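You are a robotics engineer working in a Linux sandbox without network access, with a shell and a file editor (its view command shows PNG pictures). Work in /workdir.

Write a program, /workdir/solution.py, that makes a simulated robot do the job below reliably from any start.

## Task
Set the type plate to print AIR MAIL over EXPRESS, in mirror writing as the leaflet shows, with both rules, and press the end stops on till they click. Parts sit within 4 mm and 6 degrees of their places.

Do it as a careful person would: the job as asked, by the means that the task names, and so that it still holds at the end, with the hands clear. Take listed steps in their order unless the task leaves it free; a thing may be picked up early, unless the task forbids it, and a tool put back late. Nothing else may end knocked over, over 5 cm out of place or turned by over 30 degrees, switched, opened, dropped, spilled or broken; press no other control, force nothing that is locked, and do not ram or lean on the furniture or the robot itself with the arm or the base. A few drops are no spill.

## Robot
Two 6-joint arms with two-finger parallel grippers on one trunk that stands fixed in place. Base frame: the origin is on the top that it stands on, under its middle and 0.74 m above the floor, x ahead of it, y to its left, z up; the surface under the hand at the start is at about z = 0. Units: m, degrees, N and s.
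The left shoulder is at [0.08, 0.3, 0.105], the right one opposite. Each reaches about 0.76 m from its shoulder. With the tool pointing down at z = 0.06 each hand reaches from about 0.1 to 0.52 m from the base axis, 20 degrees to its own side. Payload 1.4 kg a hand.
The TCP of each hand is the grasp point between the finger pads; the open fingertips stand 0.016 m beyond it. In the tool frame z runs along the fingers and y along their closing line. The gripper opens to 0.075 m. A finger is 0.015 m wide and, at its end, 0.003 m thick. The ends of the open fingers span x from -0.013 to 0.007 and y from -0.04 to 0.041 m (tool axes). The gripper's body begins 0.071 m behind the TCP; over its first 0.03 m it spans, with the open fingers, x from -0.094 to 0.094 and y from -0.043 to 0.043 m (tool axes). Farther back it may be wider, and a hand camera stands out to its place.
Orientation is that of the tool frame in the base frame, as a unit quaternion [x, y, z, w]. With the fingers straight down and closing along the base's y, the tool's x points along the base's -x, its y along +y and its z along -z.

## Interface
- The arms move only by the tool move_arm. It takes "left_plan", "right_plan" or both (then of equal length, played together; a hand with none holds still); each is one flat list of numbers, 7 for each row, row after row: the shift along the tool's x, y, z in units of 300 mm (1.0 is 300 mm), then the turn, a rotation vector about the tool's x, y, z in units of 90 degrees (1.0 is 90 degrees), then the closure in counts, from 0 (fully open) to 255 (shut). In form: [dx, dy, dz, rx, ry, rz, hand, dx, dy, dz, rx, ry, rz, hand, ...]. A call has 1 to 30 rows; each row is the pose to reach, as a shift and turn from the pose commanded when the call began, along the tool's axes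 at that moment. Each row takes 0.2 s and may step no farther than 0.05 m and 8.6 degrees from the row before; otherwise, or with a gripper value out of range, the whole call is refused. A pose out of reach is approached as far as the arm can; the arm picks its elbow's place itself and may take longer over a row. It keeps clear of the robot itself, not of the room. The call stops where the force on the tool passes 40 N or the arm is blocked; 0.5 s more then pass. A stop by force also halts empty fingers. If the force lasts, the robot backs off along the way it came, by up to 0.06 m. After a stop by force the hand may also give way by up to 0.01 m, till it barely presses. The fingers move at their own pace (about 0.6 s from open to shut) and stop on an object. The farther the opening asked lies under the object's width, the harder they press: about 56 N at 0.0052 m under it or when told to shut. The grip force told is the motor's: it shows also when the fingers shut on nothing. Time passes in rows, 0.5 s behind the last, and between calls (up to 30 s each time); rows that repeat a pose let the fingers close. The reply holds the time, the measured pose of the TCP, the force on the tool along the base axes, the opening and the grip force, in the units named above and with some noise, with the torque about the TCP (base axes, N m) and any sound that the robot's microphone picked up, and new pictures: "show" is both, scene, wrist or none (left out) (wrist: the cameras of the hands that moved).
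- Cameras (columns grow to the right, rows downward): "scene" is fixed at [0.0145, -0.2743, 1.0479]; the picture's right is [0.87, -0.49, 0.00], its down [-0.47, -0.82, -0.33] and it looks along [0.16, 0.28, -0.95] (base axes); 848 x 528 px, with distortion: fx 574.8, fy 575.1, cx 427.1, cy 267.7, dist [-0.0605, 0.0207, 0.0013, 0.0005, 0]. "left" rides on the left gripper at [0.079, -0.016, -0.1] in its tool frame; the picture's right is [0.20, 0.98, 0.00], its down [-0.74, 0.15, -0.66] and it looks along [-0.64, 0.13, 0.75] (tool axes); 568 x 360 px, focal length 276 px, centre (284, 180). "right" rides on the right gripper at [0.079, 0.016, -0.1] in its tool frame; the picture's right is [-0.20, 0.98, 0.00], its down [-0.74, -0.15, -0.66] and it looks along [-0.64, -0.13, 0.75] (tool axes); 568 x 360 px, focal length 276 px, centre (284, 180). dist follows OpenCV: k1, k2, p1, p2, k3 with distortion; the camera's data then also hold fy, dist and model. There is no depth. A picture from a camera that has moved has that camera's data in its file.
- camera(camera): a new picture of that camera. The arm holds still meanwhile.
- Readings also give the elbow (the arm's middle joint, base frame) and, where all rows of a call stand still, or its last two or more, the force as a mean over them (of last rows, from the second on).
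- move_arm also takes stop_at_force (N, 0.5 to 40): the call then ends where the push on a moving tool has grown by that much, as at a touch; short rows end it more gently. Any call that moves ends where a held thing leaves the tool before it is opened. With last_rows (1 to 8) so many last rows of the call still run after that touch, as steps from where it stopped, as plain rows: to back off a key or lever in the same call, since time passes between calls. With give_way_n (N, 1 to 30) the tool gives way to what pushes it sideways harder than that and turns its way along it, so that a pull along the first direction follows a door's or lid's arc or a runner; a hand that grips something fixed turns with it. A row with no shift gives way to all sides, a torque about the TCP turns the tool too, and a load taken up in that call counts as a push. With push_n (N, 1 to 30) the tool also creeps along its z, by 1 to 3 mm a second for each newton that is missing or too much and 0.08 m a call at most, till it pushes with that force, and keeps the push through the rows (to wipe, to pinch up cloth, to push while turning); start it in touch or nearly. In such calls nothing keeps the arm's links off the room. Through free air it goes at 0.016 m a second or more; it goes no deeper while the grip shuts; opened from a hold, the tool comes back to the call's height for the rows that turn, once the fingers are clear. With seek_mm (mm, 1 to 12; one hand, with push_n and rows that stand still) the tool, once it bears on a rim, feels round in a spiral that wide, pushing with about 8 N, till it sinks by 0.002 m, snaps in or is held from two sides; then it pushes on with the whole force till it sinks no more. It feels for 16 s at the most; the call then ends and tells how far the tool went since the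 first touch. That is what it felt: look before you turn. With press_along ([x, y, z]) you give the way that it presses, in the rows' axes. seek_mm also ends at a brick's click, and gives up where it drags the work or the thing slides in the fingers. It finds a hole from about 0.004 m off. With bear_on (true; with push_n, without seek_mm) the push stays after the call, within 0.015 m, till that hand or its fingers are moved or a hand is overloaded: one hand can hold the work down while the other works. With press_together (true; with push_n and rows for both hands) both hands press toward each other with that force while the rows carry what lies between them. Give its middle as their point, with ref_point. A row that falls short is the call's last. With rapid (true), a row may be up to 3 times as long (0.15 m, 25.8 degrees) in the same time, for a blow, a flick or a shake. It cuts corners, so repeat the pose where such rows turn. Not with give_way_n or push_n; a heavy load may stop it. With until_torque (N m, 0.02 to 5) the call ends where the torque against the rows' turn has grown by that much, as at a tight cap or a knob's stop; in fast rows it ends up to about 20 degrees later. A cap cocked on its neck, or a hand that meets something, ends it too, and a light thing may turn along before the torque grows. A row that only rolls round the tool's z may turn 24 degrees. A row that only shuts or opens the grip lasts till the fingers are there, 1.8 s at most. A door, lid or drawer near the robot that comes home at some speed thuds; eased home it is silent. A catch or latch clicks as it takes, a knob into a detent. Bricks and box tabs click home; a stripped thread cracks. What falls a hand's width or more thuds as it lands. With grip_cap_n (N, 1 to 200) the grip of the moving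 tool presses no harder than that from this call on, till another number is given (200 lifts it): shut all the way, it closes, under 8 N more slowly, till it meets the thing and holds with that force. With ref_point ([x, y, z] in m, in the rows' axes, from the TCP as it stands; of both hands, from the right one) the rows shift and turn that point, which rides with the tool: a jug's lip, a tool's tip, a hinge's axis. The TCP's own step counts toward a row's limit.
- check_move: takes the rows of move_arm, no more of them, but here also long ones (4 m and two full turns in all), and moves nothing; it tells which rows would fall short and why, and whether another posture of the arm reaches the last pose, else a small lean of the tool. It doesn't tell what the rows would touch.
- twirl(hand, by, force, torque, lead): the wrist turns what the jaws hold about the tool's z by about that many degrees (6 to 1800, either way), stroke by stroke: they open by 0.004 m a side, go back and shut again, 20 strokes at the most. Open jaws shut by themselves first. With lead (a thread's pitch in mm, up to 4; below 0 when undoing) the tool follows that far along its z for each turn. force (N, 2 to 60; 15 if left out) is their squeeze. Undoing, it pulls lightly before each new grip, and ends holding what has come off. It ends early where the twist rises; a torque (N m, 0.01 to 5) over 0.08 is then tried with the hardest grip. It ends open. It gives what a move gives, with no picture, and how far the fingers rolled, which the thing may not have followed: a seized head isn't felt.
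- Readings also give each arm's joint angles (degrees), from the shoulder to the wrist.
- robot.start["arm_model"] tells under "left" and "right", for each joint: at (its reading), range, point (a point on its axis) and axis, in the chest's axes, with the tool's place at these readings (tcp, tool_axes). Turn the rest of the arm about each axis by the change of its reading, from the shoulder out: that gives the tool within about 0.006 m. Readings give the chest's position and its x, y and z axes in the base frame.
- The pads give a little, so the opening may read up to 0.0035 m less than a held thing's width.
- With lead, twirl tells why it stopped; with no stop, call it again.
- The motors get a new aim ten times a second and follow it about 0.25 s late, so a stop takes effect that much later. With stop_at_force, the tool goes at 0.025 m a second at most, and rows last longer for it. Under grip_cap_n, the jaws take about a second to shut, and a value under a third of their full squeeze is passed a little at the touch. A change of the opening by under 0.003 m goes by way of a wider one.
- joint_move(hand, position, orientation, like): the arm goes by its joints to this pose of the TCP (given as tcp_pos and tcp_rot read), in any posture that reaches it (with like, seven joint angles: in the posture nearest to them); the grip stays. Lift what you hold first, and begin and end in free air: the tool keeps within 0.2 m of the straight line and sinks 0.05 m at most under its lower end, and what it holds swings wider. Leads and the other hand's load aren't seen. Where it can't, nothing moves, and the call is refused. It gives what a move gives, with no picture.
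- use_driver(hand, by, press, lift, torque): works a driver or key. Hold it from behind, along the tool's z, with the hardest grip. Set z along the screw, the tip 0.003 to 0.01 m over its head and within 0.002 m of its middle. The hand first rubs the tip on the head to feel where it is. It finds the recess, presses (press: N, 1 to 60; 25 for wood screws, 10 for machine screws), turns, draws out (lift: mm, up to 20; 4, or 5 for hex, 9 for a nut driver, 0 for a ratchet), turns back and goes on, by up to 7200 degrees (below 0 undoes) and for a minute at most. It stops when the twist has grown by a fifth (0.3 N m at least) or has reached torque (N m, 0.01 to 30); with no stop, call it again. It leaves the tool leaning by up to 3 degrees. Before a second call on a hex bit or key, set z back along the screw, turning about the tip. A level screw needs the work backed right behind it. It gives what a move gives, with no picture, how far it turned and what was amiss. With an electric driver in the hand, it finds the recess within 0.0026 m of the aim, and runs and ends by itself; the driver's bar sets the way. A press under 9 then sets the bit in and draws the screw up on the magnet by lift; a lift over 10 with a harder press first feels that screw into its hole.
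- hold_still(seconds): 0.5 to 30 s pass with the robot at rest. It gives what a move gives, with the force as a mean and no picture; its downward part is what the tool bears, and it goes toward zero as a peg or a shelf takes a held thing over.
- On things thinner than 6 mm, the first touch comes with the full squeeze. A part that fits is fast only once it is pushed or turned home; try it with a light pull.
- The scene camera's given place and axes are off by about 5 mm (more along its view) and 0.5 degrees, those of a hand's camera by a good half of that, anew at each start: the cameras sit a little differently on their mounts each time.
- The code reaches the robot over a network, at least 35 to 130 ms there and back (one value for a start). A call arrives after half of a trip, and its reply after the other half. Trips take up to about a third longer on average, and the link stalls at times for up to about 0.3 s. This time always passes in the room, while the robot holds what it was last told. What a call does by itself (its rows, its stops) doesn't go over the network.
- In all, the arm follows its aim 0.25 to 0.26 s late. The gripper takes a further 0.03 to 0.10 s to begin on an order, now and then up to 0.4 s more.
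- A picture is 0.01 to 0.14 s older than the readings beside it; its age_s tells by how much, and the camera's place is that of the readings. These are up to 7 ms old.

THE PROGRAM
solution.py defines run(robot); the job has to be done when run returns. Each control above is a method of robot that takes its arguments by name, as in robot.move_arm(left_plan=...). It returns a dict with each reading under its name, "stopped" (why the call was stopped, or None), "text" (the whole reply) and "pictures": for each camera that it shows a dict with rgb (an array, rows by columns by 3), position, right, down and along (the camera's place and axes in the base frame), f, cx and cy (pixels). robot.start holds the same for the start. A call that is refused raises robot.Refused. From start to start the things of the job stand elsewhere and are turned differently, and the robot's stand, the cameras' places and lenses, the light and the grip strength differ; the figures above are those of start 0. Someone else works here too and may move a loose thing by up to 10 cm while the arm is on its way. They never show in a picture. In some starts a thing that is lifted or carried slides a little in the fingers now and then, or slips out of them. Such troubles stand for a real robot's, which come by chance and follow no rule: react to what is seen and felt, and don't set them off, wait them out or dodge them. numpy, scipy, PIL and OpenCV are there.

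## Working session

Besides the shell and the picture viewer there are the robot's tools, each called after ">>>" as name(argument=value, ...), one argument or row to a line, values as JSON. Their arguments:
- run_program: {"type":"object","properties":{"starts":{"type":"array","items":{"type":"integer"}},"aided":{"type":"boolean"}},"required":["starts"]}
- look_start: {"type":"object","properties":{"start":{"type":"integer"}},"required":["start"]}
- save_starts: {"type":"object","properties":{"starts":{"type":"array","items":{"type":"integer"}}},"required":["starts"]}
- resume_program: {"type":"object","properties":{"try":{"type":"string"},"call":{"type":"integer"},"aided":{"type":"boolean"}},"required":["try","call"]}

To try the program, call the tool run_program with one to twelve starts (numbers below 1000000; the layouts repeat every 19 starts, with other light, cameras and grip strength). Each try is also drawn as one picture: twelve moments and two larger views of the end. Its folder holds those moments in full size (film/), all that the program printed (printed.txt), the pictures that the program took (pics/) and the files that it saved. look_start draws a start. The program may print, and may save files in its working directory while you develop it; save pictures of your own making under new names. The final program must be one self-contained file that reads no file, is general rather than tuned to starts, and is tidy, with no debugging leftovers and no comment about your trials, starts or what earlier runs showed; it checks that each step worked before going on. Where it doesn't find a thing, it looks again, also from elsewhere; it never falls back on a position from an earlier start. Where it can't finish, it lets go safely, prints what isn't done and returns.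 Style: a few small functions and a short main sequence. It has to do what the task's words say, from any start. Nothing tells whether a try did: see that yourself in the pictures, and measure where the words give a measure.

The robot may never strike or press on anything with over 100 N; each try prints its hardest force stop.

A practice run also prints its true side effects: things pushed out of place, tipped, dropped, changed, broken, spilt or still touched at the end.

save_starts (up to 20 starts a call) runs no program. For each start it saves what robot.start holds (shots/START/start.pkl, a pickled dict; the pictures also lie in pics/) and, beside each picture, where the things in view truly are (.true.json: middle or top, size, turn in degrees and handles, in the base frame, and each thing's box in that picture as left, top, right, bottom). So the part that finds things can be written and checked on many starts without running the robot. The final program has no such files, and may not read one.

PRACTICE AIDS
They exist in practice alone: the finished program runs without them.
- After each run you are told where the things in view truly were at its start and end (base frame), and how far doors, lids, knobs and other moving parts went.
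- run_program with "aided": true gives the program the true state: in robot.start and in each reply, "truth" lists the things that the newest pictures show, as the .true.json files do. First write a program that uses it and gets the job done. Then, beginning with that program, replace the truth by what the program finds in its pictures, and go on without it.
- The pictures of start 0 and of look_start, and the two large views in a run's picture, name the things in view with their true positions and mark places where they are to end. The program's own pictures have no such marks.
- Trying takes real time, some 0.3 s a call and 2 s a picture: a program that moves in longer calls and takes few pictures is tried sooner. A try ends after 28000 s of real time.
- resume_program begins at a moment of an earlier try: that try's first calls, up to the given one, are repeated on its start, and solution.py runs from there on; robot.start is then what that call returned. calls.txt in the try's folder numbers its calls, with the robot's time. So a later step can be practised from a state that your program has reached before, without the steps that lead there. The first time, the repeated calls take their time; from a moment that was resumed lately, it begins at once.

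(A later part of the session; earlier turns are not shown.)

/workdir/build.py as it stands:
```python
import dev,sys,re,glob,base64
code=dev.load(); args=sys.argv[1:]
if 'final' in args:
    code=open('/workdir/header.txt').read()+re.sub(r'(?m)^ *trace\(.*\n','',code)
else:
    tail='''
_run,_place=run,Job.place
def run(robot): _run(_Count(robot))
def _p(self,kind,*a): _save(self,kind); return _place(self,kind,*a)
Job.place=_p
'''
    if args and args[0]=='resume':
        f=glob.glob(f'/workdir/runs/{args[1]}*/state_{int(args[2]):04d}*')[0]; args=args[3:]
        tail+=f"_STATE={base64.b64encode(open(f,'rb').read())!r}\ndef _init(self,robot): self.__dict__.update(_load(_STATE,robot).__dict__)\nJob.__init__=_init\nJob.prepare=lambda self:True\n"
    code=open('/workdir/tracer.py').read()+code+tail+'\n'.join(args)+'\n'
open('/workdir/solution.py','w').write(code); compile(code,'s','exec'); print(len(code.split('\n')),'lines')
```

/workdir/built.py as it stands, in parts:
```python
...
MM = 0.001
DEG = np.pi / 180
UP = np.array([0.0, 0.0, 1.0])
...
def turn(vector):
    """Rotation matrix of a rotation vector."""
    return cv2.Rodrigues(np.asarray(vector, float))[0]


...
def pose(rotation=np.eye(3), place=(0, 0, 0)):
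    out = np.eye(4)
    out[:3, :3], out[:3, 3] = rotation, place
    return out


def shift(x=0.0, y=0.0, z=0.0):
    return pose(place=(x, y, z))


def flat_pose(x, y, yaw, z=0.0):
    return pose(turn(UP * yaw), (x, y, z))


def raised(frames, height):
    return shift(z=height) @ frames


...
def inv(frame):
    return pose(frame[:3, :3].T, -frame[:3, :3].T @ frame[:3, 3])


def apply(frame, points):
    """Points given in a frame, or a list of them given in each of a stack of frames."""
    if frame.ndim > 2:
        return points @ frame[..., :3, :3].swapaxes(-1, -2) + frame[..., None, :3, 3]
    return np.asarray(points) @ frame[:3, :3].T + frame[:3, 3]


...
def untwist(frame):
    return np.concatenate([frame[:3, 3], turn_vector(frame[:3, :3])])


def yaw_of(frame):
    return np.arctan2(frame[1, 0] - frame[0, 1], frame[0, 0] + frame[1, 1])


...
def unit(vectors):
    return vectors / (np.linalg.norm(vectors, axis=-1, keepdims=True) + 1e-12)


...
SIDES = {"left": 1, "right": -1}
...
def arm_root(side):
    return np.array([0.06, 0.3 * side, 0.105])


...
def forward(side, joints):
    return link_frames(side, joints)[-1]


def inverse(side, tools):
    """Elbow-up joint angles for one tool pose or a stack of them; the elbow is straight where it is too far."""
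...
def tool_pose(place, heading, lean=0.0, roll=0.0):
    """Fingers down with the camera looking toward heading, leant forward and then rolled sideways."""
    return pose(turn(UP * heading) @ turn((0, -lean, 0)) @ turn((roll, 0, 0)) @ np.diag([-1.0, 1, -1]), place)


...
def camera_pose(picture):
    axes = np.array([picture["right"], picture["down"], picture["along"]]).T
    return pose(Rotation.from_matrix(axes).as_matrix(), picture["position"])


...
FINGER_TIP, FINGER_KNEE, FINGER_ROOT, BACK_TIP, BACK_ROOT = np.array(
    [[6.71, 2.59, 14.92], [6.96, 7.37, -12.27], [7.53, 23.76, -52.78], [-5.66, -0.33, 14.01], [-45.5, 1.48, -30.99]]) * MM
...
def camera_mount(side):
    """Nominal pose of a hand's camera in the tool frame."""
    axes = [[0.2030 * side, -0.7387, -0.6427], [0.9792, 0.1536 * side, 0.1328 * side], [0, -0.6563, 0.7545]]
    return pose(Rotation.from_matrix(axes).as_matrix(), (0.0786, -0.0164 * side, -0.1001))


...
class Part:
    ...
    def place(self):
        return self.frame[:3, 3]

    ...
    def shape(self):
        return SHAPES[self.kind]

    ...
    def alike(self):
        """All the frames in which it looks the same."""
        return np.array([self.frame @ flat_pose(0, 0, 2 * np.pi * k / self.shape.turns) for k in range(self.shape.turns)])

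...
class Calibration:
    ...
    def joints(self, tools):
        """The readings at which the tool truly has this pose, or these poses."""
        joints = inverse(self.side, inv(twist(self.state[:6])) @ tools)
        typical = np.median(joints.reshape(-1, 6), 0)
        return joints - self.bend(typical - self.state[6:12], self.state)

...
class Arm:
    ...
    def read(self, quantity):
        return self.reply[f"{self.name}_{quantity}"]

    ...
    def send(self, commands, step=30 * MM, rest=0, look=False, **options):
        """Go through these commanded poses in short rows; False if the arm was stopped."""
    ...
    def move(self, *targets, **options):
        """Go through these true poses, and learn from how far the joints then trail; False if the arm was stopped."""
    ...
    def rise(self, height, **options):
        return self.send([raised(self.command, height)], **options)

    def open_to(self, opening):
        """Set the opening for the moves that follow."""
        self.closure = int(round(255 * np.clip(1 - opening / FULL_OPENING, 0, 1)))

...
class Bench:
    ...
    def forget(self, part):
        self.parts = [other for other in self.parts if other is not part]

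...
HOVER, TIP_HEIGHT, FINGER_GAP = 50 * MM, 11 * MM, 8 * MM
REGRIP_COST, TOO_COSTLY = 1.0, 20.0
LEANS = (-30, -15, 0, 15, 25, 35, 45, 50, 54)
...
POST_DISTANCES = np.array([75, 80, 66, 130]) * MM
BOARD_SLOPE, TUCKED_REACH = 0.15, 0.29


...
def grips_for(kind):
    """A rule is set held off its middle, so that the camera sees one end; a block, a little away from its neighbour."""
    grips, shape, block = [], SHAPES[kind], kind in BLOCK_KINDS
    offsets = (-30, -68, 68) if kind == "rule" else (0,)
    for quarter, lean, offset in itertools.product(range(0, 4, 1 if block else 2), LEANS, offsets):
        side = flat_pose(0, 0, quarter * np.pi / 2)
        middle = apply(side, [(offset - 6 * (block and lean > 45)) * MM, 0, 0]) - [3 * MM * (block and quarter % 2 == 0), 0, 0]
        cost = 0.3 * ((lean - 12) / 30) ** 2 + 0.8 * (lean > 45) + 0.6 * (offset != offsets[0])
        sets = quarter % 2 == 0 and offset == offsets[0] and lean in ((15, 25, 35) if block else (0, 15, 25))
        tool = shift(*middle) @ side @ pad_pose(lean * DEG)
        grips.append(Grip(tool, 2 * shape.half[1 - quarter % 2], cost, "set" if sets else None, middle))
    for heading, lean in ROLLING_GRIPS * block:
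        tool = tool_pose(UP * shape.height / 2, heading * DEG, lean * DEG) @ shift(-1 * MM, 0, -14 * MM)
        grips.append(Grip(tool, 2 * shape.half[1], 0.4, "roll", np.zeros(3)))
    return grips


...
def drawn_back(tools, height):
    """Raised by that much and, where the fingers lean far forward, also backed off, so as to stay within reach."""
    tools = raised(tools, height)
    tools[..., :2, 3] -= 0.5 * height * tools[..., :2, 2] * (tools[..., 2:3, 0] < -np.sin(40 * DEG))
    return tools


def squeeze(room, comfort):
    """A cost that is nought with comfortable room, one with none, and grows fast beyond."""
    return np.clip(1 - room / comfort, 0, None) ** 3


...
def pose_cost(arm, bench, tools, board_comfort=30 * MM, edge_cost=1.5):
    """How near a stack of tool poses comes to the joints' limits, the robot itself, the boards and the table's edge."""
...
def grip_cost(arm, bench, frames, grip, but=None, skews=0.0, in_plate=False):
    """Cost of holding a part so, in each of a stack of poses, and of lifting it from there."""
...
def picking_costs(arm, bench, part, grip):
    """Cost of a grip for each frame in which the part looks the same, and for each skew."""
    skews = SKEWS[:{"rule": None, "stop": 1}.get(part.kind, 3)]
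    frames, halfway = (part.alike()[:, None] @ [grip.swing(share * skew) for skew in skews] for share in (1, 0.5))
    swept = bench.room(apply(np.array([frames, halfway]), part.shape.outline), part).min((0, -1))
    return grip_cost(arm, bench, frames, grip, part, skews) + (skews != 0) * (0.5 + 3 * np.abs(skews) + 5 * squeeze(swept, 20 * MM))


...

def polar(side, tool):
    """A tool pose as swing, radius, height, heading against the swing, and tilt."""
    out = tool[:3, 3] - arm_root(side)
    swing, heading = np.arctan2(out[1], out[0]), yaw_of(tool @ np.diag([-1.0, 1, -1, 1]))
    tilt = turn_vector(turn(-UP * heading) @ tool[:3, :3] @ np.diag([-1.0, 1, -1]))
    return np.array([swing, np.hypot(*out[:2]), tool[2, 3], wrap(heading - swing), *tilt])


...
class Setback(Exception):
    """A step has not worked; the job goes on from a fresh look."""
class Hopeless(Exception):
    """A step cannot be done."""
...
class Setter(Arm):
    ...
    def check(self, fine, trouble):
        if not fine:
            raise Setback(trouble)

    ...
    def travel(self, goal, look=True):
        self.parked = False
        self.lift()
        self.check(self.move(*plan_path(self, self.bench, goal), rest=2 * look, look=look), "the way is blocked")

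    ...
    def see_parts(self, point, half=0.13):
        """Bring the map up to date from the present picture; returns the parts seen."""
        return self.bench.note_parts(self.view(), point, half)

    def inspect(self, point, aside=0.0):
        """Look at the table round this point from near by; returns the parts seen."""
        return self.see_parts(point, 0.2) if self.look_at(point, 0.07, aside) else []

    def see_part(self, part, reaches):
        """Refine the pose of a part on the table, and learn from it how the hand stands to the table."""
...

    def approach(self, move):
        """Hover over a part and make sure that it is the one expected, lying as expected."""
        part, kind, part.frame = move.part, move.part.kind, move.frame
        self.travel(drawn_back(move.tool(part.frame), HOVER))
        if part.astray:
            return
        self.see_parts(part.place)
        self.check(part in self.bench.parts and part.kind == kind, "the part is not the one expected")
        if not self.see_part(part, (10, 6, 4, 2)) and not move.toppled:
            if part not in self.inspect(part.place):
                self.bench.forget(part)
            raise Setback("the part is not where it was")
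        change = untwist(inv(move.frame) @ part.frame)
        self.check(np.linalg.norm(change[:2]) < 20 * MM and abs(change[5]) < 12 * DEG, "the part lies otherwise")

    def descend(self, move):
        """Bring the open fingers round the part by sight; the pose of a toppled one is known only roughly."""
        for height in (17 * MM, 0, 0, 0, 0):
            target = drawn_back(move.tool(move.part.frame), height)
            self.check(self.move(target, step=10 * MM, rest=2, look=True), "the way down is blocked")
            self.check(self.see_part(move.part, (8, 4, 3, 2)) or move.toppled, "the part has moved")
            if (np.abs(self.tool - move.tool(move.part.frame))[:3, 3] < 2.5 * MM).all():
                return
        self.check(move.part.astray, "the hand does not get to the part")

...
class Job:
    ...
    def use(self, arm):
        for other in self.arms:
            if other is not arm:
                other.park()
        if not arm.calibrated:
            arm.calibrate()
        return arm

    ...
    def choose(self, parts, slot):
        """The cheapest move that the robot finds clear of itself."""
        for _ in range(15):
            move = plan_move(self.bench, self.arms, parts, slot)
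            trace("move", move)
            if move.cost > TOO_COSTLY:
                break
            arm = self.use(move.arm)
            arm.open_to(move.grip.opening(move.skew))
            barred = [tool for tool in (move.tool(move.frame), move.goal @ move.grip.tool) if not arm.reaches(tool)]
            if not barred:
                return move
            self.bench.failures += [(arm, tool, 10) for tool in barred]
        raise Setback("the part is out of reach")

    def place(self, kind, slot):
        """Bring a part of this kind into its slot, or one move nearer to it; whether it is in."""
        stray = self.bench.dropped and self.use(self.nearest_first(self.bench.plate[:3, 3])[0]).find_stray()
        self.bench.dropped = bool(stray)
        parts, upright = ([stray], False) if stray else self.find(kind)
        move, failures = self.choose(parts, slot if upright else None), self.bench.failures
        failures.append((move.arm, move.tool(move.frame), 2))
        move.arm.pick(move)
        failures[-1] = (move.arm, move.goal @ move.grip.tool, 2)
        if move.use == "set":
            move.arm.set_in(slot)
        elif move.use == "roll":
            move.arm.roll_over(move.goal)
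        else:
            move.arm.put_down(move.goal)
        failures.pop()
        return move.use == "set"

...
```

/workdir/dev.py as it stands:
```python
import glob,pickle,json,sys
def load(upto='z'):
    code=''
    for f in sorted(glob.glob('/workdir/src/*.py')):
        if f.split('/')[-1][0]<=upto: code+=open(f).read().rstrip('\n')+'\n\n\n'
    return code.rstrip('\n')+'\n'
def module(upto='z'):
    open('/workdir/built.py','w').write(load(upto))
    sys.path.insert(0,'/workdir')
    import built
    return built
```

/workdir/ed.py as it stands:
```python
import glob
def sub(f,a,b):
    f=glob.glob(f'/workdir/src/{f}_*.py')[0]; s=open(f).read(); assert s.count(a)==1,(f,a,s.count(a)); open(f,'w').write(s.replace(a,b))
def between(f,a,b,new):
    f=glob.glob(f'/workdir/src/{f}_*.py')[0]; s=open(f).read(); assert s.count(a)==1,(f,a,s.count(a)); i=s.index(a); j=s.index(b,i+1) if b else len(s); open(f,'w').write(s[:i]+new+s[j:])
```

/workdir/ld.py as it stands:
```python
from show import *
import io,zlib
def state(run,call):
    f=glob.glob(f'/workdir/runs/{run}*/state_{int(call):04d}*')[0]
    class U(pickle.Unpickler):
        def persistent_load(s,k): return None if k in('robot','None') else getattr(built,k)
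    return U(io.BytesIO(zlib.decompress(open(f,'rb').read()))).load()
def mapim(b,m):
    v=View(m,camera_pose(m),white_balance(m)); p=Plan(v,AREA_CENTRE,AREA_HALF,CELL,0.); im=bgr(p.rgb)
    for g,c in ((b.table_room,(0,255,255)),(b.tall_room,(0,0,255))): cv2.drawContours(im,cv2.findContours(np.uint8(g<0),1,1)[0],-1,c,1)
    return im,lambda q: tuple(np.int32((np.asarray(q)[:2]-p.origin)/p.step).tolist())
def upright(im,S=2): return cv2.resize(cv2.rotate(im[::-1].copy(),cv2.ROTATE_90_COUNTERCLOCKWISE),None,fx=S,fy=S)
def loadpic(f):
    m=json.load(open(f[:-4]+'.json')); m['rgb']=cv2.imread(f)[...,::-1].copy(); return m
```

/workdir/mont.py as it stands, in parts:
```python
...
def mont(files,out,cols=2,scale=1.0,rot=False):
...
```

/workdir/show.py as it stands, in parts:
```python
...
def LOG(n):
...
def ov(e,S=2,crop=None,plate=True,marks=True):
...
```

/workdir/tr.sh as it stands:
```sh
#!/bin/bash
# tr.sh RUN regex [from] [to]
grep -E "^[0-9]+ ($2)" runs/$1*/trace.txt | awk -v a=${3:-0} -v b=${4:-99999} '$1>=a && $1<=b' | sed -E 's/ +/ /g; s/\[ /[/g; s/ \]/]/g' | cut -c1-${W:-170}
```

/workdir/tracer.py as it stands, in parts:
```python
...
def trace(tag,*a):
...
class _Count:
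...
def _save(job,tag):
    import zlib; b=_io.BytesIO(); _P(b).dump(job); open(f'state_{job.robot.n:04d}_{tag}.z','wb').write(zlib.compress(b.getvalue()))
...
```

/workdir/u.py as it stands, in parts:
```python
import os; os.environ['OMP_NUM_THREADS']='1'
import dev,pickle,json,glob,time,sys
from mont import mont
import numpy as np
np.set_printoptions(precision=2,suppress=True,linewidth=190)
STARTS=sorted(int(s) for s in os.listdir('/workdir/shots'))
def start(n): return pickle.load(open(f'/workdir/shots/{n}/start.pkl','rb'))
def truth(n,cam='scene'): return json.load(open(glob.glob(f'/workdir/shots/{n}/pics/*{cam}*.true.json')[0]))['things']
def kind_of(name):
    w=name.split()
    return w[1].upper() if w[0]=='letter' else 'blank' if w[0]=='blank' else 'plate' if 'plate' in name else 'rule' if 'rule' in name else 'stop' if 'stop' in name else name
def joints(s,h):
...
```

```bash
cd /workdir && python3 - <<'E'
from ed import *
sub('i',"""(tools[..., 2:3, 0] < -np.sin(40 * DEG))""","""(tools[..., 2:3, 2] > -np.cos(40 * DEG))""")
sub('i',"""        sets = quarter % 2 == 0 and offset == offsets[0] and lean in ((15, 25, 35) if block else (0, 15, 25))
""","""        sets = quarter % 2 == 0 and offset == offsets[0] and 15 * block <= lean <= (45 if kind == "rule" else 35)
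""")
sub('i',"""def polar(side, tool):""",'''def dragged(part, point, way):
    """Where a part ends that is drawn along this way by one of its points; a rule trails behind."""
    before = 1.6 * (part.place - point)
    swing = np.angle(complex(*(before - way)[:2]) / complex(*before[:2])) if part.kind == "rule" else 0
    return shift(*point + way) @ flat_pose(0, 0, swing) @ shift(*-point) @ part.frame


def hooking_poses(part, point, heading):
    """Tool poses that lay a fingertip over a point of a part, the hand on its side to keep the camera off the table."""
    tools, costs = [], []
    for aside, side, lean, beyond in itertools.product(np.radians(range(-30, 31, 15)), (1, -1), DRAG_LEANS, (22, 14, 7, 2)):
        tip = pose(turn(UP * (heading + aside)), point) @ shift(beyond * MM, 0, part.shape.height - (4 + 0.35 * beyond) * MM)
        finger = shift(0, side * (DRAG_OPENING / 2 + FINGER_TIP[1]), -FINGER_TIP[2])
        tools.append(tip @ tool_pose((0, 0, 0), 0, lean * DEG) @ flat_pose(0, 0, -side * np.pi / 2) @ finger)
        costs.append(abs(aside) + 0.03 * lean - 0.15 * beyond + 2)
    return np.array(tools), np.array(costs)


def plan_drag(arm, bench, part):
    """Cost, first tool pose and way of the best stroke that draws a part toward the arm."""
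    ends = apply(part.frame, np.outer([-1, 1], [62 * MM * (part.kind == "rule"), 0, 0]))
    point = min(ends, key=lambda end: np.linalg.norm(end - arm_root(arm.side)))
    strokes = []
    for veer in np.radians(range(-45, 46, 15)):
        heading = polar(arm.side, shift(*point))[0] + veer
        ways = np.outer([0, 0.5, 1], turn(UP * heading) @ [-DRAG_LENGTH, 0, 0])
        tools, costs = hooking_poses(part, point, heading)
        stroke = np.array([shift(*way) @ tools for way in ways])
        flanks = apply(stroke, HAND_FLANKS)
        costs += pose_cost(arm, bench, stroke, edge_cost=0).max(0) + 3 * squeeze(flanks[..., 2].min((0, -1)), 10 * MM)
        costs += 3 * squeeze(bench.room(flanks, part).min((0, -1)) - 8 * MM, 15 * MM)
        frames = np.array([dragged(part, point, way) for way in ways[1:]])
        room = bench.room(apply(frames, part.shape.outline), part).min()
        later = copy.copy(part)
        later.frame = frames[-1]
        ...


def polar(side, tool):''')
E
grep -n "def sub" -A12 ed.py
```

```text
2:def sub(f,a,b):
3-    f=glob.glob(f'/workdir/src/{f}_*.py')[0]; s=open(f).read(); assert s.count(a)==1,(f,a,s.count(a)); open(f,'w').write(s.replace(a,b))
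4-def between(f,a,b,new):
5-    f=glob.glob(f'/workdir/src/{f}_*.py')[0]; s=open(f).read(); assert s.count(a)==1,(f,a,s.count(a)); i=s.index(a); j=s.index(b,i+1) if b else len(s); open(f,'w').write(s[:i]+new+s[j:])
```

```bash
cd /workdir && python3 - <<'E'
from ed import *
between('i',"def hooking_poses(","def polar(side, tool):",'''def hooking_poses(part, point, heading):
    """Tool poses that lay a fingertip over a point of a part, the hand on its side to keep the camera off the table."""
    tools, costs = [], []
    for aside, side, lean, beyond in itertools.product(np.radians(range(-30, 31, 15)), (1, -1), DRAG_LEANS, (22, 14, 7, 2)):
        tip = pose(turn(UP * (heading + aside)), point) @ shift(beyond * MM, 0, part.shape.height - (4 + 0.35 * beyond) * MM)
        finger = shift(0, side * (DRAG_OPENING / 2 + FINGER_TIP[1]), FINGER_TIP[2])
        tools.append(tip @ tool_pose((0, 0, 0), 0, lean * DEG) @ flat_pose(0, 0, -side * np.pi / 2) @ inv(finger))
        costs.append(abs(aside) + 0.03 * lean + 0.15 * (22 - beyond))
    return np.array(tools), np.array(costs)


def plan_drag(arm, bench, part):
    """Cost, first tool pose and way of the best stroke that draws a part toward the arm."""
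    ends = apply(part.frame, np.outer([-1, 1], [62 * MM * (part.kind == "rule"), 0, 0]))
    point = min(ends, key=lambda end: np.linalg.norm(end - arm_root(arm.side)))
    strokes = []
    for veer in np.radians(range(-45, 46, 15)):
        heading = polar(arm.side, shift(*point))[0] + veer
        ways = np.outer([0, 0.5, 1], turn(UP * heading) @ [-DRAG_LENGTH, 0, 0])
        tools, costs = hooking_poses(part, point, heading)
        stroke = np.array([shift(*way) @ tools for way in ways])
        flanks = apply(stroke, HAND_FLANKS)
        costs += pose_cost(arm, bench, stroke).max(0) + 3 * squeeze(flanks[..., 2].min((0, -1)) + 8 * MM, 12 * MM)
        costs += 3 * squeeze(bench.room(flanks, part).min((0, -1)) - 8 * MM, 15 * MM)
        frames = np.array([dragged(part, point, way) for way in ways[1:]])
        room = bench.room(apply(frames, part.shape.outline), part).min()
        picking = min(grip_cost(arm, bench, frames[-1] @ inv(part.frame) @ part.alike(), grip, part).min()
                      for grip in grips_for(part.kind))
        cost = costs.min() + abs(veer) + 3 * squeeze(room - 5 * MM, 30 * MM) + 0.3 * min(picking, 10)
        strokes.append((cost, tools[costs.argmin()], ways[-1]))
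    return min(strokes, key=lambda stroke: stroke[0])


''')
sub('i',"""BOARD_SLOPE, TUCKED_REACH = 0.15, 0.29
""","""HAND_FLANKS = np.array(list(itertools.product(range(-90, 107, 28), (-44, 44), (-76, -105)))) * MM
BOARD_SLOPE, TUCKED_REACH = 0.15, 0.29
DRAG_LENGTH, DRAG_OPENING, DRAG_LEANS = 50 * MM, 16 * MM, (40, 46, 52, 58, 64, 68, 71, 74, 77)
""")
E
cat > t64.py <<'E'
from ld import *
import time
job=state('045',99); b=job.bench
np.set_printoptions(precision=3,suppress=True)
for p in b.parts:
    if p.place[0]>.69:
        p.frame=shift(.011,.005)@p.frame
for p in list(b.parts):
    if p.kind=='P': b.forget(p)
for p in b.parts:
    if p.place[0]>.69:
      for k in range(3):
        t=time.time(); R=[plan_drag(a,b,p) for a in job.arms]; i=int(np.argmin([r[0] for r in R])); c,T,w=R[i]; a=job.arms[i]
        print(p.kind,p.place,round(yaw_of(p.frame)/DEG),a.name,round(c,2),'lean',round(np.arccos(-T[2,2])/DEG),'head',round(np.arctan2(T[1,2],T[0,2])/DEG),'way',w,np.round(a.calibration.joints(T)/DEG),T[:3,3]-p.place,round(time.time()-t,1))
        ends = apply(p.frame, np.outer([-1, 1], [62 * MM * (p.kind == "rule"), 0, 0])); pt=min(ends,key=lambda e:np.linalg.norm(e-arm_root(a.side)))
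        p.frame=dragged(p,pt,w)
        c=min(picking_costs(a,b,p,g).min() for a in job.arms for g in grips_for(p.kind)); print('   pick',round(c,2))
        if c<5: break
      b.forget(p)
E
python3 t64.py
```

```text
rule [0.797 0.205 0.   ] 42 left 4.89 lean 52 head 4 way [-0.049  0.01   0.   ] [  -9.   71.  -54.   21.    9. -103.] [-0.029 -0.04   0.026] 2.0
   pick 2.28
blank [ 0.811 -0.113  0.   ] 20 right 6.72 lean 74 head 29 way [-0.044 -0.024  0.   ] [ 14.  83. -60. -10.  16. -90.] [0.002 0.001 0.025] 1.7
   pick 1000.0
blank [ 0.767 -0.137  0.   ] 20 right 2.34 lean 58 head 13 way [-0.049 -0.011  0.   ] [  9.  76. -60.  13.   5.  92.] [0.015 0.003 0.025] 1.6
   pick 1.81
S [0.706 0.011 0.   ] 175 right 5.51 lean 52 head 41 way [-0.038 -0.033  0.   ] [ 27.  77. -67.  25.  12. -94.] [0.013 0.011 0.026] 1.6
   pick 2.14
stop [0.711 0.109 0.   ] 0 left 1.49 lean 46 head -16 way [-0.048  0.014  0.   ] [-20.  71. -58.  30.   1.  83.] [ 0.018 -0.005  0.026] 1.2
   pick 0.36
```

```bash
cd /workdir && python3 - <<'E'
from ed import *
between('j',"    def approach(self, move):","    def descend(self, move):",'''    def recognise(self, part):
        """Make sure that the part under the hand is the one expected; whether its outline fits."""
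        kind = part.kind
        self.see_parts(part.place)
        self.check(part in self.bench.parts and part.kind == kind, "the part is not the one expected")
        return self.see_part(part, (10, 6, 4, 2))

    def draw_near(self, part):
        """Lay a fingertip over a part that no grip reaches and draw it toward the arm."""
        self.open_to(DRAG_OPENING)
        for height in (90 * MM, 45 * MM):
            planned, (_, tool, way) = part.place, plan_drag(self, self.bench, part)
            self.travel(drawn_back(tool, height))
            found = self.recognise(part)
        self.check(found, "the part is not where it was")
        self.move(raised(shift(*part.place - planned) @ tool, 18 * MM), step=10 * MM, rest=2, look=True)
        self.see_part(part, (8, 4, 3, 2))
        tool = shift(*part.place - planned) @ tool
        self.check(self.move(tool, step=5 * MM, rest=1, look=True), "the way down is blocked")
        trace("hooked", self, part, untwist(inv(tool) @ self.tool), self.read("wrist_force"))
        self.move(shift(*way) @ tool, step=5 * MM, rest=1, look=True)
        trace("drawn", self, part, untwist(inv(shift(*way) @ tool) @ self.tool), self.read("wrist_force"))
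        self.rise(60 * MM, step=10 * MM, rest=2, look=True)
        self.bench.forget(part)
        for part in self.see_parts(part.place + way):
            trace("after", self, part)

    def approach(self, move):
        """Hover over a part and make sure that it is the one expected, lying as expected."""
        part, part.frame = move.part, move.frame
        self.travel(drawn_back(move.tool(part.frame), HOVER))
        if part.astray:
            return
        if not self.recognise(part) and not move.toppled:
            if part not in self.inspect(part.place):
                self.bench.forget(part)
            raise Setback("the part is not where it was")
        change = untwist(inv(move.frame) @ part.frame)
        self.check(np.linalg.norm(change[:2]) < 20 * MM and abs(change[5]) < 12 * DEG, "the part lies otherwise")

''')
sub('k','''        """The cheapest move that the robot finds clear of itself."""''','''        """The cheapest move that the robot finds clear of itself, if there is one."""''')
sub('k','''            self.bench.failures += [(arm, tool, 10) for tool in barred]
        raise Setback("the part is out of reach")
''','''            self.bench.failures += [(arm, tool, 10) for tool in barred]
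        return None

    def draw_near(self, parts):
        far = [part for part in parts if min(np.linalg.norm(part.place - arm_root(side)) for side in SIDES.values()) > FAR]
        strokes = [(plan_drag(arm, self.bench, part)[0], arm, part) for arm in self.arms for part in far]
        cost, arm, part = min(strokes, key=lambda stroke: stroke[0], default=(np.inf, None, None))
        if cost > TOO_COSTLY:
            raise Setback("the part is out of reach")
        self.use(arm).draw_near(part)
''')
sub('k','''        failures.append((move.arm, move.tool(move.frame), 2))
''','''        if move is None:
            self.draw_near(parts)
            return False
        failures.append((move.arm, move.tool(move.frame), 2))
''')
sub('i',"REGRIP_COST, TOO_COSTLY = 1.0, 20.0","REGRIP_COST, TOO_COSTLY, FAR = 1.0, 20.0, 0.6")
E
python3 build.py resume 045 99 "$(cat <<'E'
_dn=Job.draw_near; _k=[0]
def _d(self,p):
    _k[0]+=1
    if _k[0]>3: raise Hopeless('dev')
    return _dn(self,p)
Job.draw_near=_d
_pl=Job.place
def _q(self,kind,*a):
    if kind=='M': _save(self,kind); raise Hopeless('dev')
    return _pl(self,kind,*a)
Job.place=_q
E
)"
```

```text
1993 lines
```

>>> resume_program(
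  try="runs/045_start16",
  call=99,
)

```text
start 16: the program ran to its end; ended at 264 s after 29 calls; force stops 0; side effects: none; picture: runs/046_start16/film.png
truly, at the start (base frame, m): type plate middle [0.49, 0.032, 0.011], turned 91.0 degrees; letter a type block middle [0.206, 0.236, 0.012], turned -17.0 degrees; letter i type block middle [0.455, 0.239, 0.012], turned 77.0 degrees; letter r type block middle [0.153, 0.02, 0.012], turned 70.0 degrees; blank type block middle [0.811, -0.113, 0.01], turned 24.0 degrees; letter m type block middle [0.31, -0.005, 0.012], turned 78.0 degrees; letter a type block middle [0.078, 0.15, 0.012], turned 82.0 degrees; letter i type block middle [0.255, -0.174, 0.012], turned 149.0 degrees; letter l type block middle [0.201, 0.09, 0.012], turned 147.0 degrees; letter e type block middle [0.368, 0.077, 0.012], turned 161.0 degrees; letter x type block middle [0.476, 0.184, 0.012], turned -173.0 degrees; letter p type block middle [0.655, 0.223, 0.012], turned -165.0 degrees; letter r type block middle [0.132, 0.172, 0.012], turned -152.0 degrees; letter e type block middle [0.269, 0.043, 0.012], turned 105.0 degrees; letter s type block middle [0.705, 0.012, 0.012], turned -3.0 degrees; letter s type block middle [0.592, -0.215, 0.012], turned -141.0 degrees
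truly, at the end (base frame, m): type plate middle [0.49, 0.032, 0.011], turned 91.0 degrees; letter a type block middle [0.462, 0.114, 0.021], turned 91.0 degrees; letter i type block middle [0.455, 0.239, 0.012], turned 77.0 degrees; letter r type block middle [0.463, 0.074, 0.021], turned 91.0 degrees; blank type block middle [0.814, -0.111, 0.01], turned 25.0 degrees; letter m type block middle [0.31, -0.005, 0.012], turned 78.0 degrees; letter a type block middle [0.078, 0.15, 0.012], turned 82.0 degrees; letter i type block middle [0.463, 0.094, 0.021], turned 91.0 degrees; letter l type block middle [0.201, 0.09, 0.012], turned 147.0 degrees; letter e type block middle [0.368, 0.077, 0.012], turned 161.0 degrees; letter x type block middle [0.476, 0.184, 0.012], turned -173.0 degrees; letter p type block middle [0.655, 0.223, 0.012], turned -165.0 degrees; letter r type block middle [0.132, 0.172, 0.012], turned -152.0 degrees; letter e type block middle [0.269, 0.043, 0.012], turned 105.0 degrees; letter s type block middle [0.705, 0.012, 0.012], turned -3.0 degrees; letter s type block middle [0.592, -0.215, 0.012], turned -141.0 degrees
Giving up: dev.
Not set: blank, M, A, I, L, E, X, P, R, E, S, S, rule, rule, stop, stop
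```

```bash
cd /workdir && W=200 ./tr.sh 046 "[a-z]" | grep -v survey; cat runs/046*/texts.txt | cut -c1-200 | tail -22; python3 - <<'E'
from show import *
L=LOG('046'); es=[e for e in L if e['tag'] in('part','hooked','drawn','after')][:9]
mont([ov(e,1.0,plate=False) for e in es],'v/m.png',3)
E
```

```text
0 move blank cost 1000.11 left (0.800,-0.118,20) lean 25 w 28 mid 3 skew 0 set spot None
1 part R t=188.1 blank(0.811,-0.121,25) 44 1.00 [4.6 2.5 -3.3 -0.7 0. -0.9]
2 part R t=190.8 blank(0.813,-0.118,25) 44 1.00 [1.9 0.3 -2.9 -0.6 0. -0.7]
3 part R t=192.8 blank(0.813,-0.120,24) 30 0.97 [6.8 3.9 1.6 -0.9 -1.1 -0.3]
4 hooked R t=196.4 blank(0.817,-0.112,24) [4.1 -0.6 -2.1 3. 0.8 -1.7] [-17.8, -4.6, 8.4]
5 drawn R t=200.0 blank(0.817,-0.112,24) [-0.4 -0.6 2.8 0.1 -0.1 0.3] [6.2, 1.2, -0.8]
6 after R t=202.4 blank(0.815,-0.119,20)
7 move blank cost 1000.11 left (0.815,-0.119,20) lean 25 w 28 mid 3 skew 0 set spot None
8 part R t=207.7 blank(0.816,-0.120,25) 44 1.00 [2.5 1.3 -1.9 -0.3 0. -0.7]
9 part R t=210.4 blank(0.816,-0.119,24) 44 1.00 [2. 5.1 -2.4 -0.2 0.4 -0.4]
10 part R t=212.4 blank(0.814,-0.116,24) 34 0.94 [5.2 1.6 1.3 -1. -1.1 -1.1]
11 hooked R t=214.1 blank(0.819,-0.111,23) [2. -33.5 -3.9 4.5 0.1 -1.2] [0.6, 0.7, 1.6]
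12 drawn R t=217.2 blank(0.819,-0.111,23) [1.4 -3.1 2.1 0.2 -0. 0.] [3.9, 1.5, -0.4]
13 after R t=219.4 on end(0.817,-0.115,25)
14 after R t=219.4 on end(0.817,-0.115,25)
16 move blank cost 1000.11 left (0.803,-0.116,25) lean 25 w 28 mid 3 skew 0 set spot None
17 part R t=243.2 blank(0.814,-0.117,25) 44 1.00 [4.3 2.4 -2.6 -0.3 0. -0.1]
18 part R t=245.7 blank(0.815,-0.115,25) 44 1.00 [2.4 1.4 -2. -0.4 -0. -1.]
19 part R t=247.7 blank(0.815,-0.115,24) 37 0.97 [5.3 1.7 1.2 -0.6 -1.1 -0.7]
20 hooked R t=249.3 blank(0.819,-0.110,24) [1.5 -50.3 -5.9 6.6 0.4 -1.7] [-2.8, -1.1, 3.2]
21 drawn R t=252.4 blank(0.819,-0.110,24) [-0.2 1.4 1.5 -0.3 -0. 0.2] [4.6, 0.8, -1.6]
22 after R t=254.8 on end(0.804,-0.136,-165)
23 after R t=254.8 blank(0.817,-0.113,20)
24 move blank cost 1000.12 left (0.817,-0.113,-160) lean 25 w 28 mid 3 skew 0 set spot None
8 #4 move_arm time_s: 196.4 | right joints allow a turn about the tool's z of: [0.0, -20.0]
9 #5 move_arm time_s: 200.0 | right joints allow a turn about the tool's z of: [210.0, -20.0]
10 #6 move_arm time_s: 202.4 | right joints allow a turn about the tool's z of: [210.0, -20.0]
11 #8 move_arm time_s: 207.7 | right joints allow a turn about the tool's z of: [210.0, -20.0]
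12 #9 move_arm time_s: 210.4 | right joints allow a turn about the tool's z of: [90.0, -20.0]
13 #10 move_arm time_s: 212.4 | right joints allow a turn about the tool's z of: [30.0, -20.0]
14 #11 move_arm time_s: 214.1 | right joints allow a turn about the tool's z of: [10.0, -20.0]
15 #12 move_arm time_s: 217.2 | right joints allow a turn about the tool's z of: [200.0, -20.0]
16 #13 move_arm time_s: 219.4 | right joints allow a turn about the tool's z of: [200.0, -20.0]
17 #15 move_arm time_s: 224.2 | right joints allow a turn about the tool's z of: [120.0, -140.0]
18 #15 move_arm time_s: 227.5 | right joints allow a turn about the tool's z of: [130.0, -130.0]
19 #15 camera taken
20 #17 move_arm time_s: 239.3 | right joints allow a turn about the tool's z of: [200.0, -40.0]
21 #17 move_arm time_s: 243.2 | right joints allow a turn about the tool's z of: [210.0, -20.0]
22 #18 move_arm time_s: 245.7 | right joints allow a turn about the tool's z of: [100.0, -20.0]
23 #19 move_arm time_s: 247.7 | right joints allow a turn about the tool's z of: [30.0, -20.0]
24 #20 move_arm time_s: 249.3 | right joints allow a turn about the tool's z of: [10.0, -20.0]
25 #21 move_arm time_s: 252.4 | right joints allow a turn about the tool's z of: [200.0, -20.0]
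26 #22 move_arm time_s: 254.8 | right joints allow a turn about the tool's z of: [200.0, -20.0]
27 #25 move_arm time_s: 260.9 | right joints allow a turn about the tool's z of: [120.0, -140.0]
28 #25 move_arm time_s: 264.1 | right joints allow a turn about the tool's z of: [130.0, -130.0]
29 #25 camera taken
```

View /workdir/v/m.png

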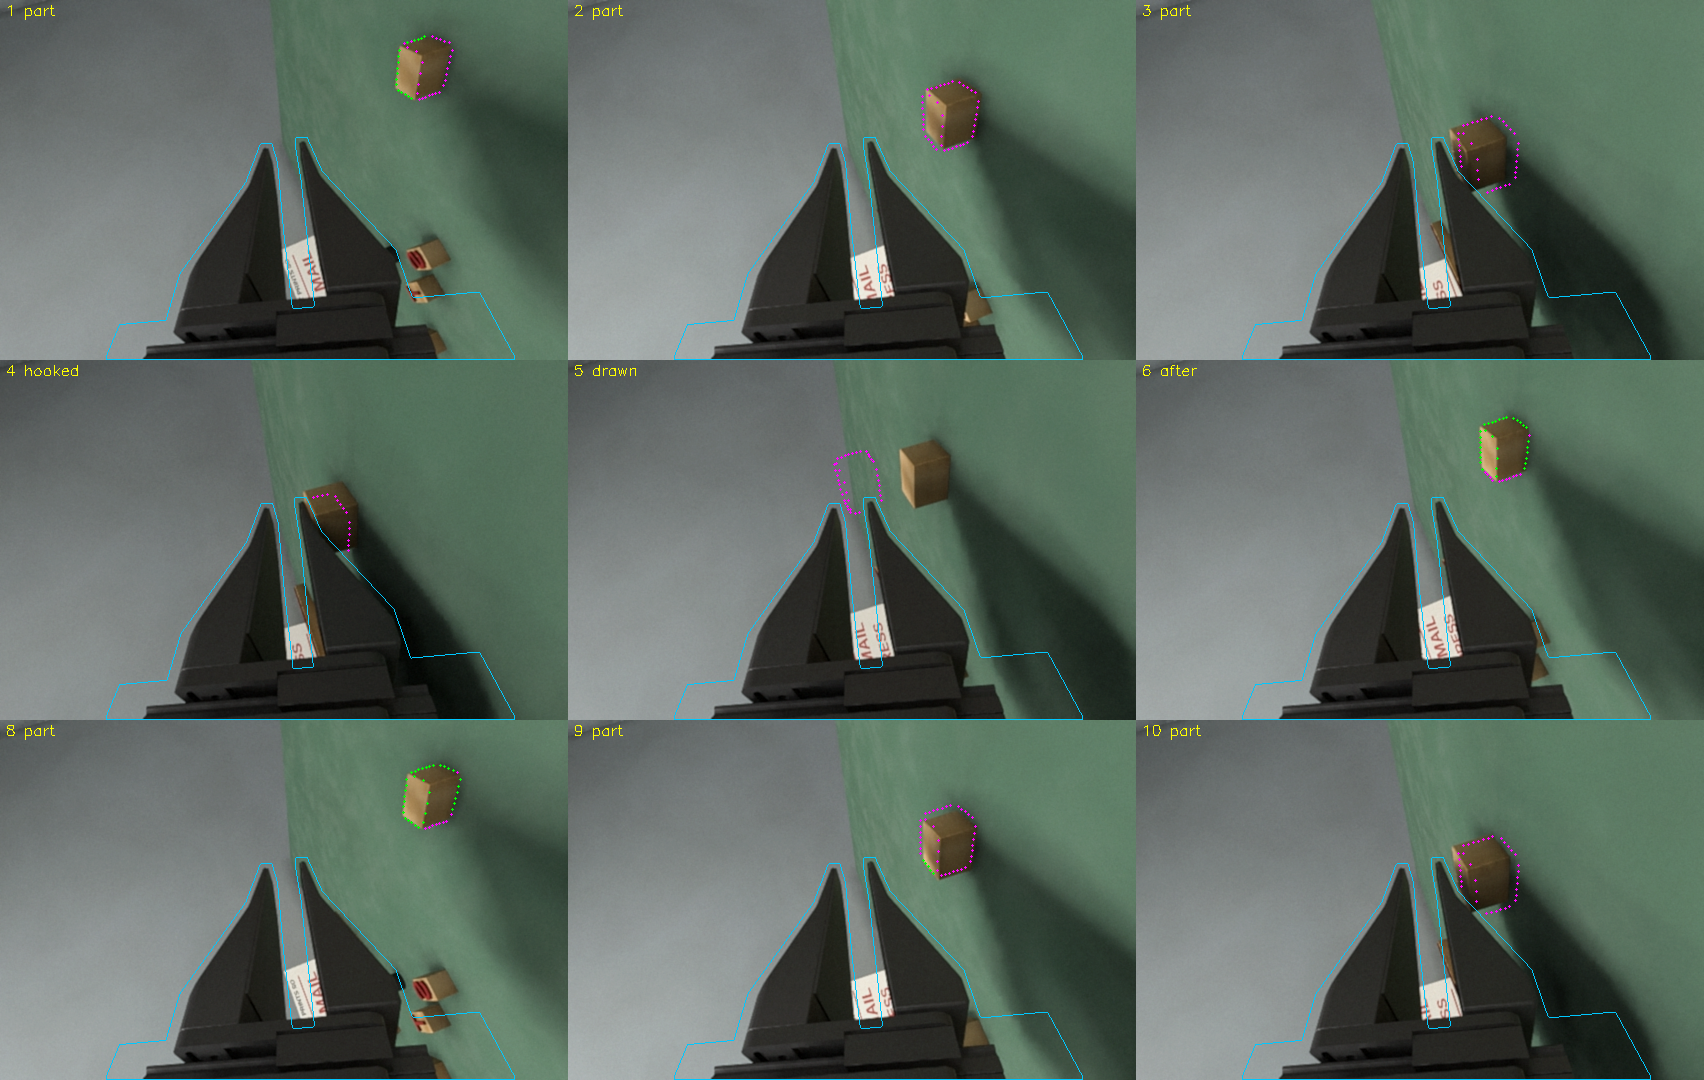

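```bash
cd /workdir && python3 - <<'E'
from show import *
np.set_printoptions(precision=4,suppress=True,linewidth=200)
L=LOG('046'); es=[e for e in L if e['tag'] in('part','hooked','drawn','after')]
for e in es:
    T=e['tool']; r=camera_pose(e['pic'])@inv(camera_mount(-1))
    print(e['n'],e['tag'],T[:3,3],'read',r[:3,3],'fk',forward(-1,e['joints'])[:3,3],np.round(e['joints']/DEG,1),'lean',round(np.arccos(-T[2,2])/DEG,1),e['pic']['age_s'],e['file'][-14:])
print(e['cal'][:6]*U,e['cal'][6:]/DEG)
mont([ov(e,1.0,plate=False) for e in es if e['n'] in (11,12,13,19,20,21)],'v/m.png',3)
E
```

```text
1 part [ 0.772  -0.134   0.1147] read [ 0.7638 -0.132   0.1265] fk [ 0.7638 -0.132   0.1265] [ 13.2  56.9 -30.8  -9.6  15.7 -90.7] lean 71.2 0.083 /130_right.png
2 part [ 0.795  -0.1277  0.0701] read [ 0.7868 -0.1262  0.0818] fk [ 0.7868 -0.1262  0.0818] [ 13.1  67.8 -39.3 -14.8  16.3 -90. ] lean 73.9 0.098 /131_right.png
3 part [ 0.8142 -0.1199  0.0421] read [ 0.8063 -0.1187  0.0538] fk [ 0.8063 -0.1187  0.0538] [ 13.5  79.9 -57.3  -8.7  15.5 -90. ] lean 73.8 0.073 /132_right.png
4 hooked [ 0.82   -0.1149  0.0266] read [ 0.812  -0.1142  0.0395] fk [ 0.812  -0.1142  0.0395] [ 13.9  86.1 -63.3 -12.5  14.7 -90.9] lean 77.1 0.092 /133_right.png
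5 drawn [ 0.7781 -0.1326  0.0252] read [ 0.7701 -0.1313  0.0366] fk [ 0.7701 -0.1313  0.0366] [ 13.   67.7 -27.8 -26.3  16.2 -89.8] lean 74.1 0.081 /135_right.png
6 after [ 0.7751 -0.1344  0.0755] read [ 0.7666 -0.1333  0.0868] fk [ 0.7666 -0.1333  0.0868] [ 12.9  60.8 -27.4 -18.7  16.3 -89.8] lean 73.1 0.078 /136_right.png
8 part [ 0.7799 -0.1364  0.1145] read [ 0.7709 -0.1357  0.126 ] fk [ 0.7709 -0.1357  0.126 ] [ 12.6  58.6 -31.8 -12.7  16.4 -90.1] lean 73.6 0.086 /137_right.png
9 part [ 0.7988 -0.1283  0.0661] read [ 0.7901 -0.1276  0.0778] fk [ 0.7901 -0.1276  0.0778] [ 12.9  69.4 -39.  -19.3  16.3 -89.4] lean 76.5 0.085 /139_right.png
10 part [ 0.8158 -0.1148  0.0414] read [ 0.8074 -0.1143  0.0532] fk [ 0.8074 -0.1143  0.0532] [ 13.7  80.9 -56.1 -14.4  15.7 -89.3] lean 77.1 0.08 /140_right.png
11 hooked [ 0.8245 -0.1097  0.0583] read [ 0.8154 -0.1099  0.071 ] fk [ 0.8154 -0.1099  0.071 ] [ 14.   86.1 -66.3 -14.   15.3 -89.3] lean 81.5 0.083 /141_right.png
12 drawn [ 0.7794 -0.1336  0.0273] read [ 0.7708 -0.1328  0.0386] fk [ 0.7708 -0.1328  0.0386] [ 12.9  68.5 -26.7 -31.3  16.2 -89.4] lean 77.2 0.074 /142_right.png
13 after [ 0.7765 -0.1344  0.078 ] read [ 0.7674 -0.1338  0.0892] fk [ 0.7674 -0.1338  0.0892] [ 12.9  61.2 -25.7 -24.1  16.3 -89.4] lean 76.2 0.082 /143_right.png
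14 after [ 0.7765 -0.1344  0.078 ] read [ 0.7674 -0.1338  0.0892] fk [ 0.7674 -0.1338  0.0892] [ 12.9  61.2 -25.7 -24.1  16.3 -89.4] lean 76.2 0.082 /143_right.png
17 part [ 0.7738 -0.1304  0.1123] read [ 0.7647 -0.13    0.1235] fk [ 0.7647 -0.13    0.1235] [ 13.2  57.4 -28.6 -15.   16.4 -90.5] lean 73.9 0.078 /149_right.png
18 part [ 0.7976 -0.1252  0.0682] read [ 0.7886 -0.125   0.0797] fk [ 0.7886 -0.125   0.0797] [ 13.2  69.  -38.2 -20.1  16.3 -89.4] lean 77.0 0.081 /151_right.png
19 part [ 0.8156 -0.1131  0.0428] read [ 0.807  -0.1131  0.0546] fk [ 0.807  -0.1131  0.0546] [ 13.8  80.7 -56.  -14.1  15.8 -89.4] lean 77.0 0.077 /152_right.png
20 hooked [ 0.8267 -0.108   0.0751] read [ 0.8169 -0.1088  0.0878] fk [ 0.8169 -0.1088  0.0878] [ 14.1  86.6 -69.  -13.9  15.3 -89.4] lean 83.6 0.083 /153_right.png
21 drawn [ 0.7781 -0.1327  0.0231] read [ 0.7694 -0.1322  0.0342] fk [ 0.7694 -0.1322  0.0342] [ 12.9  68.6 -26.3 -31.4  16.5 -89.5] lean 76.7 0.097 /154_right.png
22 after [ 0.7757 -0.1338  0.0732] read [ 0.7667 -0.1335  0.0843] fk [ 0.7667 -0.1335  0.0843] [ 12.9  61.5 -25.4 -24.4  16.5 -89.5] lean 75.9 0.094 /155_right.png
23 after [ 0.7757 -0.1338  0.0732] read [ 0.7667 -0.1335  0.0843] fk [ 0.7667 -0.1335  0.0843] [ 12.9  61.5 -25.4 -24.4  16.5 -89.5] lean 75.9 0.094 /155_right.png
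[ 9.9153 -6.3775  1.7147 -0.1696 -0.1718  0.5255] [ 0.3765  0.2713 -0.1818  1.6139 -1.8378 -3.648   0.      0.0354  0.0576  0.3426  0.1859  0.     -0.      0.      0.      0.0002  0.      0.0001]
```

View /workdir/v/m.png

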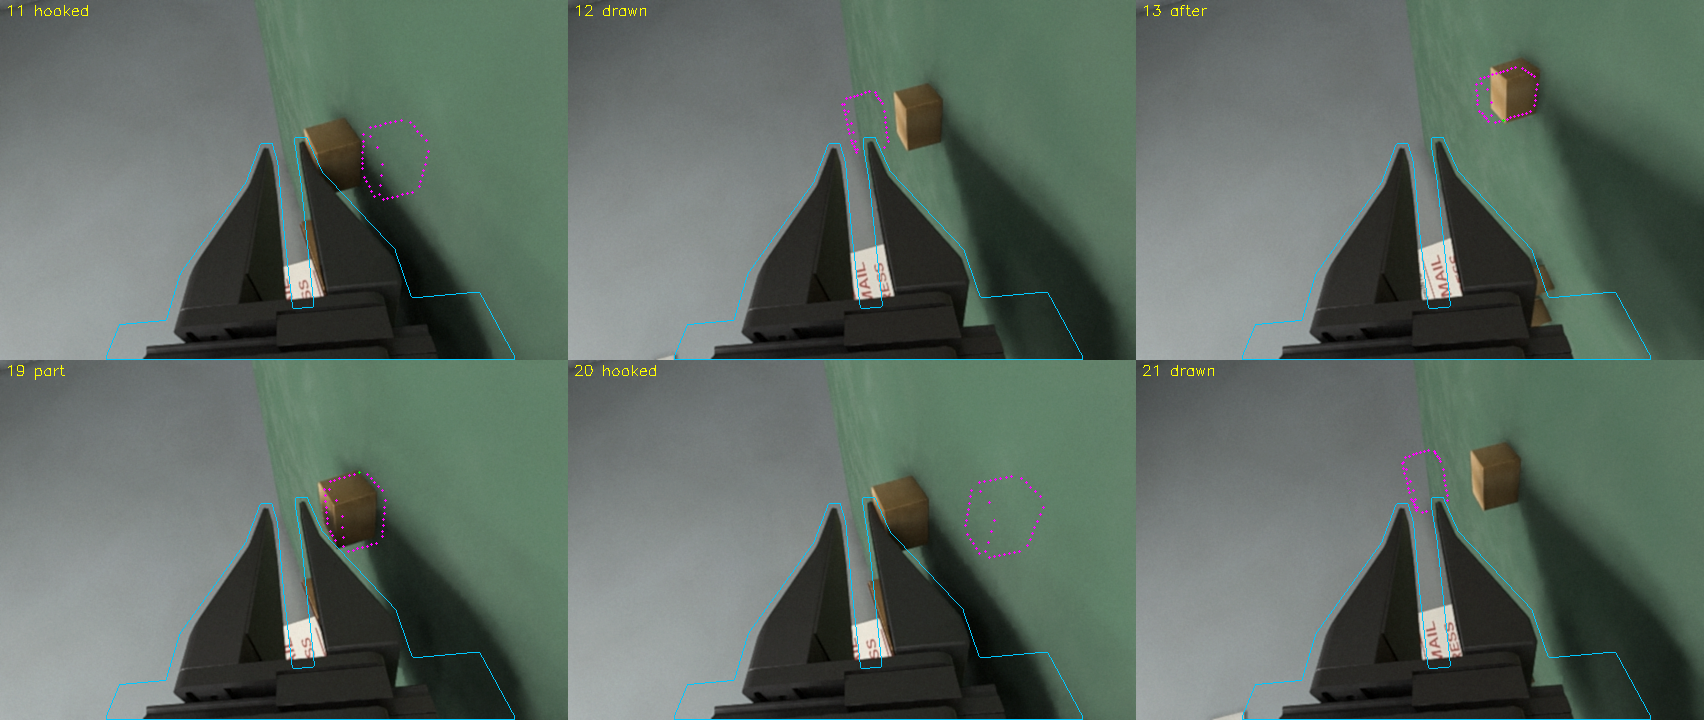

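```bash
cd /workdir && cat > e10.py <<'E'
def run(robot):
    job=Job(_Count(robot)); a=job.use(job.arms[1]); b=job.bench; part=[p for p in b.parts if p.kind=='blank'][0]
    np.set_printoptions(precision=4,suppress=True)
    a.open_to(DRAG_OPENING)
    for height in (90 * MM, 45 * MM):
        planned, (_, tool, way) = part.place, plan_drag(a, b, part)
        a.travel(drawn_back(tool, height)); a.recognise(part)
    def rep(tag):
        print(tag,a.reply['time_s'],a.read('tcp_pos'),a.read('joint angles'),'cmd',a.command[:3,3],np.round(inverse(a.side,a.command)/DEG,1),a.read('wrist_force'),a.reply['stopped']); trace('x',a,part)
    for h,d in ((25,0),(25,4),(25,8),(25,12),(25,16),(25,-40)):
        a.move(raised(shift(*-unit(way)*d*MM)@tool,h*MM),step=10*MM,rest=1,look=True); rep(f'h{h} d{d}')
        for k in range(2): a.send([],rest=1,look=True); rep('   rest')
E
python3 build.py resume 045 99 "$(cat e10.py)"; python3 -c "
from show import *
s=start(16); print(s['arm_model']['right'])"
```

```text
1994 lines
{'at': [0.33, 26.56, 0.0, 73.79, 81.53, 89.85, 0.56], 'range': [[-148.0, 173.0], [-88.0, 118.0], [0.0, 0.0], [2.0, 175.0], [-88.0, 88.0], [2.0, 178.0], [-118.0, 118.0]], 'point': [[0.06, -0.3, -0.0409], [0.08, -0.2999, 0.0], [0.08, -0.2999, 0.0], [0.198, -0.2992, 0.2362], [0.4498, -0.2977, 0.2512], [0.4869, -0.2975, 0.1759], [0.4463, -0.2977, 0.1419]], 'axis': [[0.0, 0.0, 1.0], [-0.0058, 1.0, 0.0], [0.0, 0.0, 0.0], [-0.0058, 1.0, 0.0], [-0.0058, 1.0, 0.0], [-0.9994, -0.0058, 0.0328], [-0.0328, 0.0025, -0.9995]], 'slides': [False, False, False, False, False, False, False], 'tcp': [0.398, -0.2972, 0.0125], 'tool_axes': [[-0.9995, 0.004, 0.0328], [0.0041, 1.0, 0.0023], [-0.0328, 0.0025, -0.9995]]}
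```

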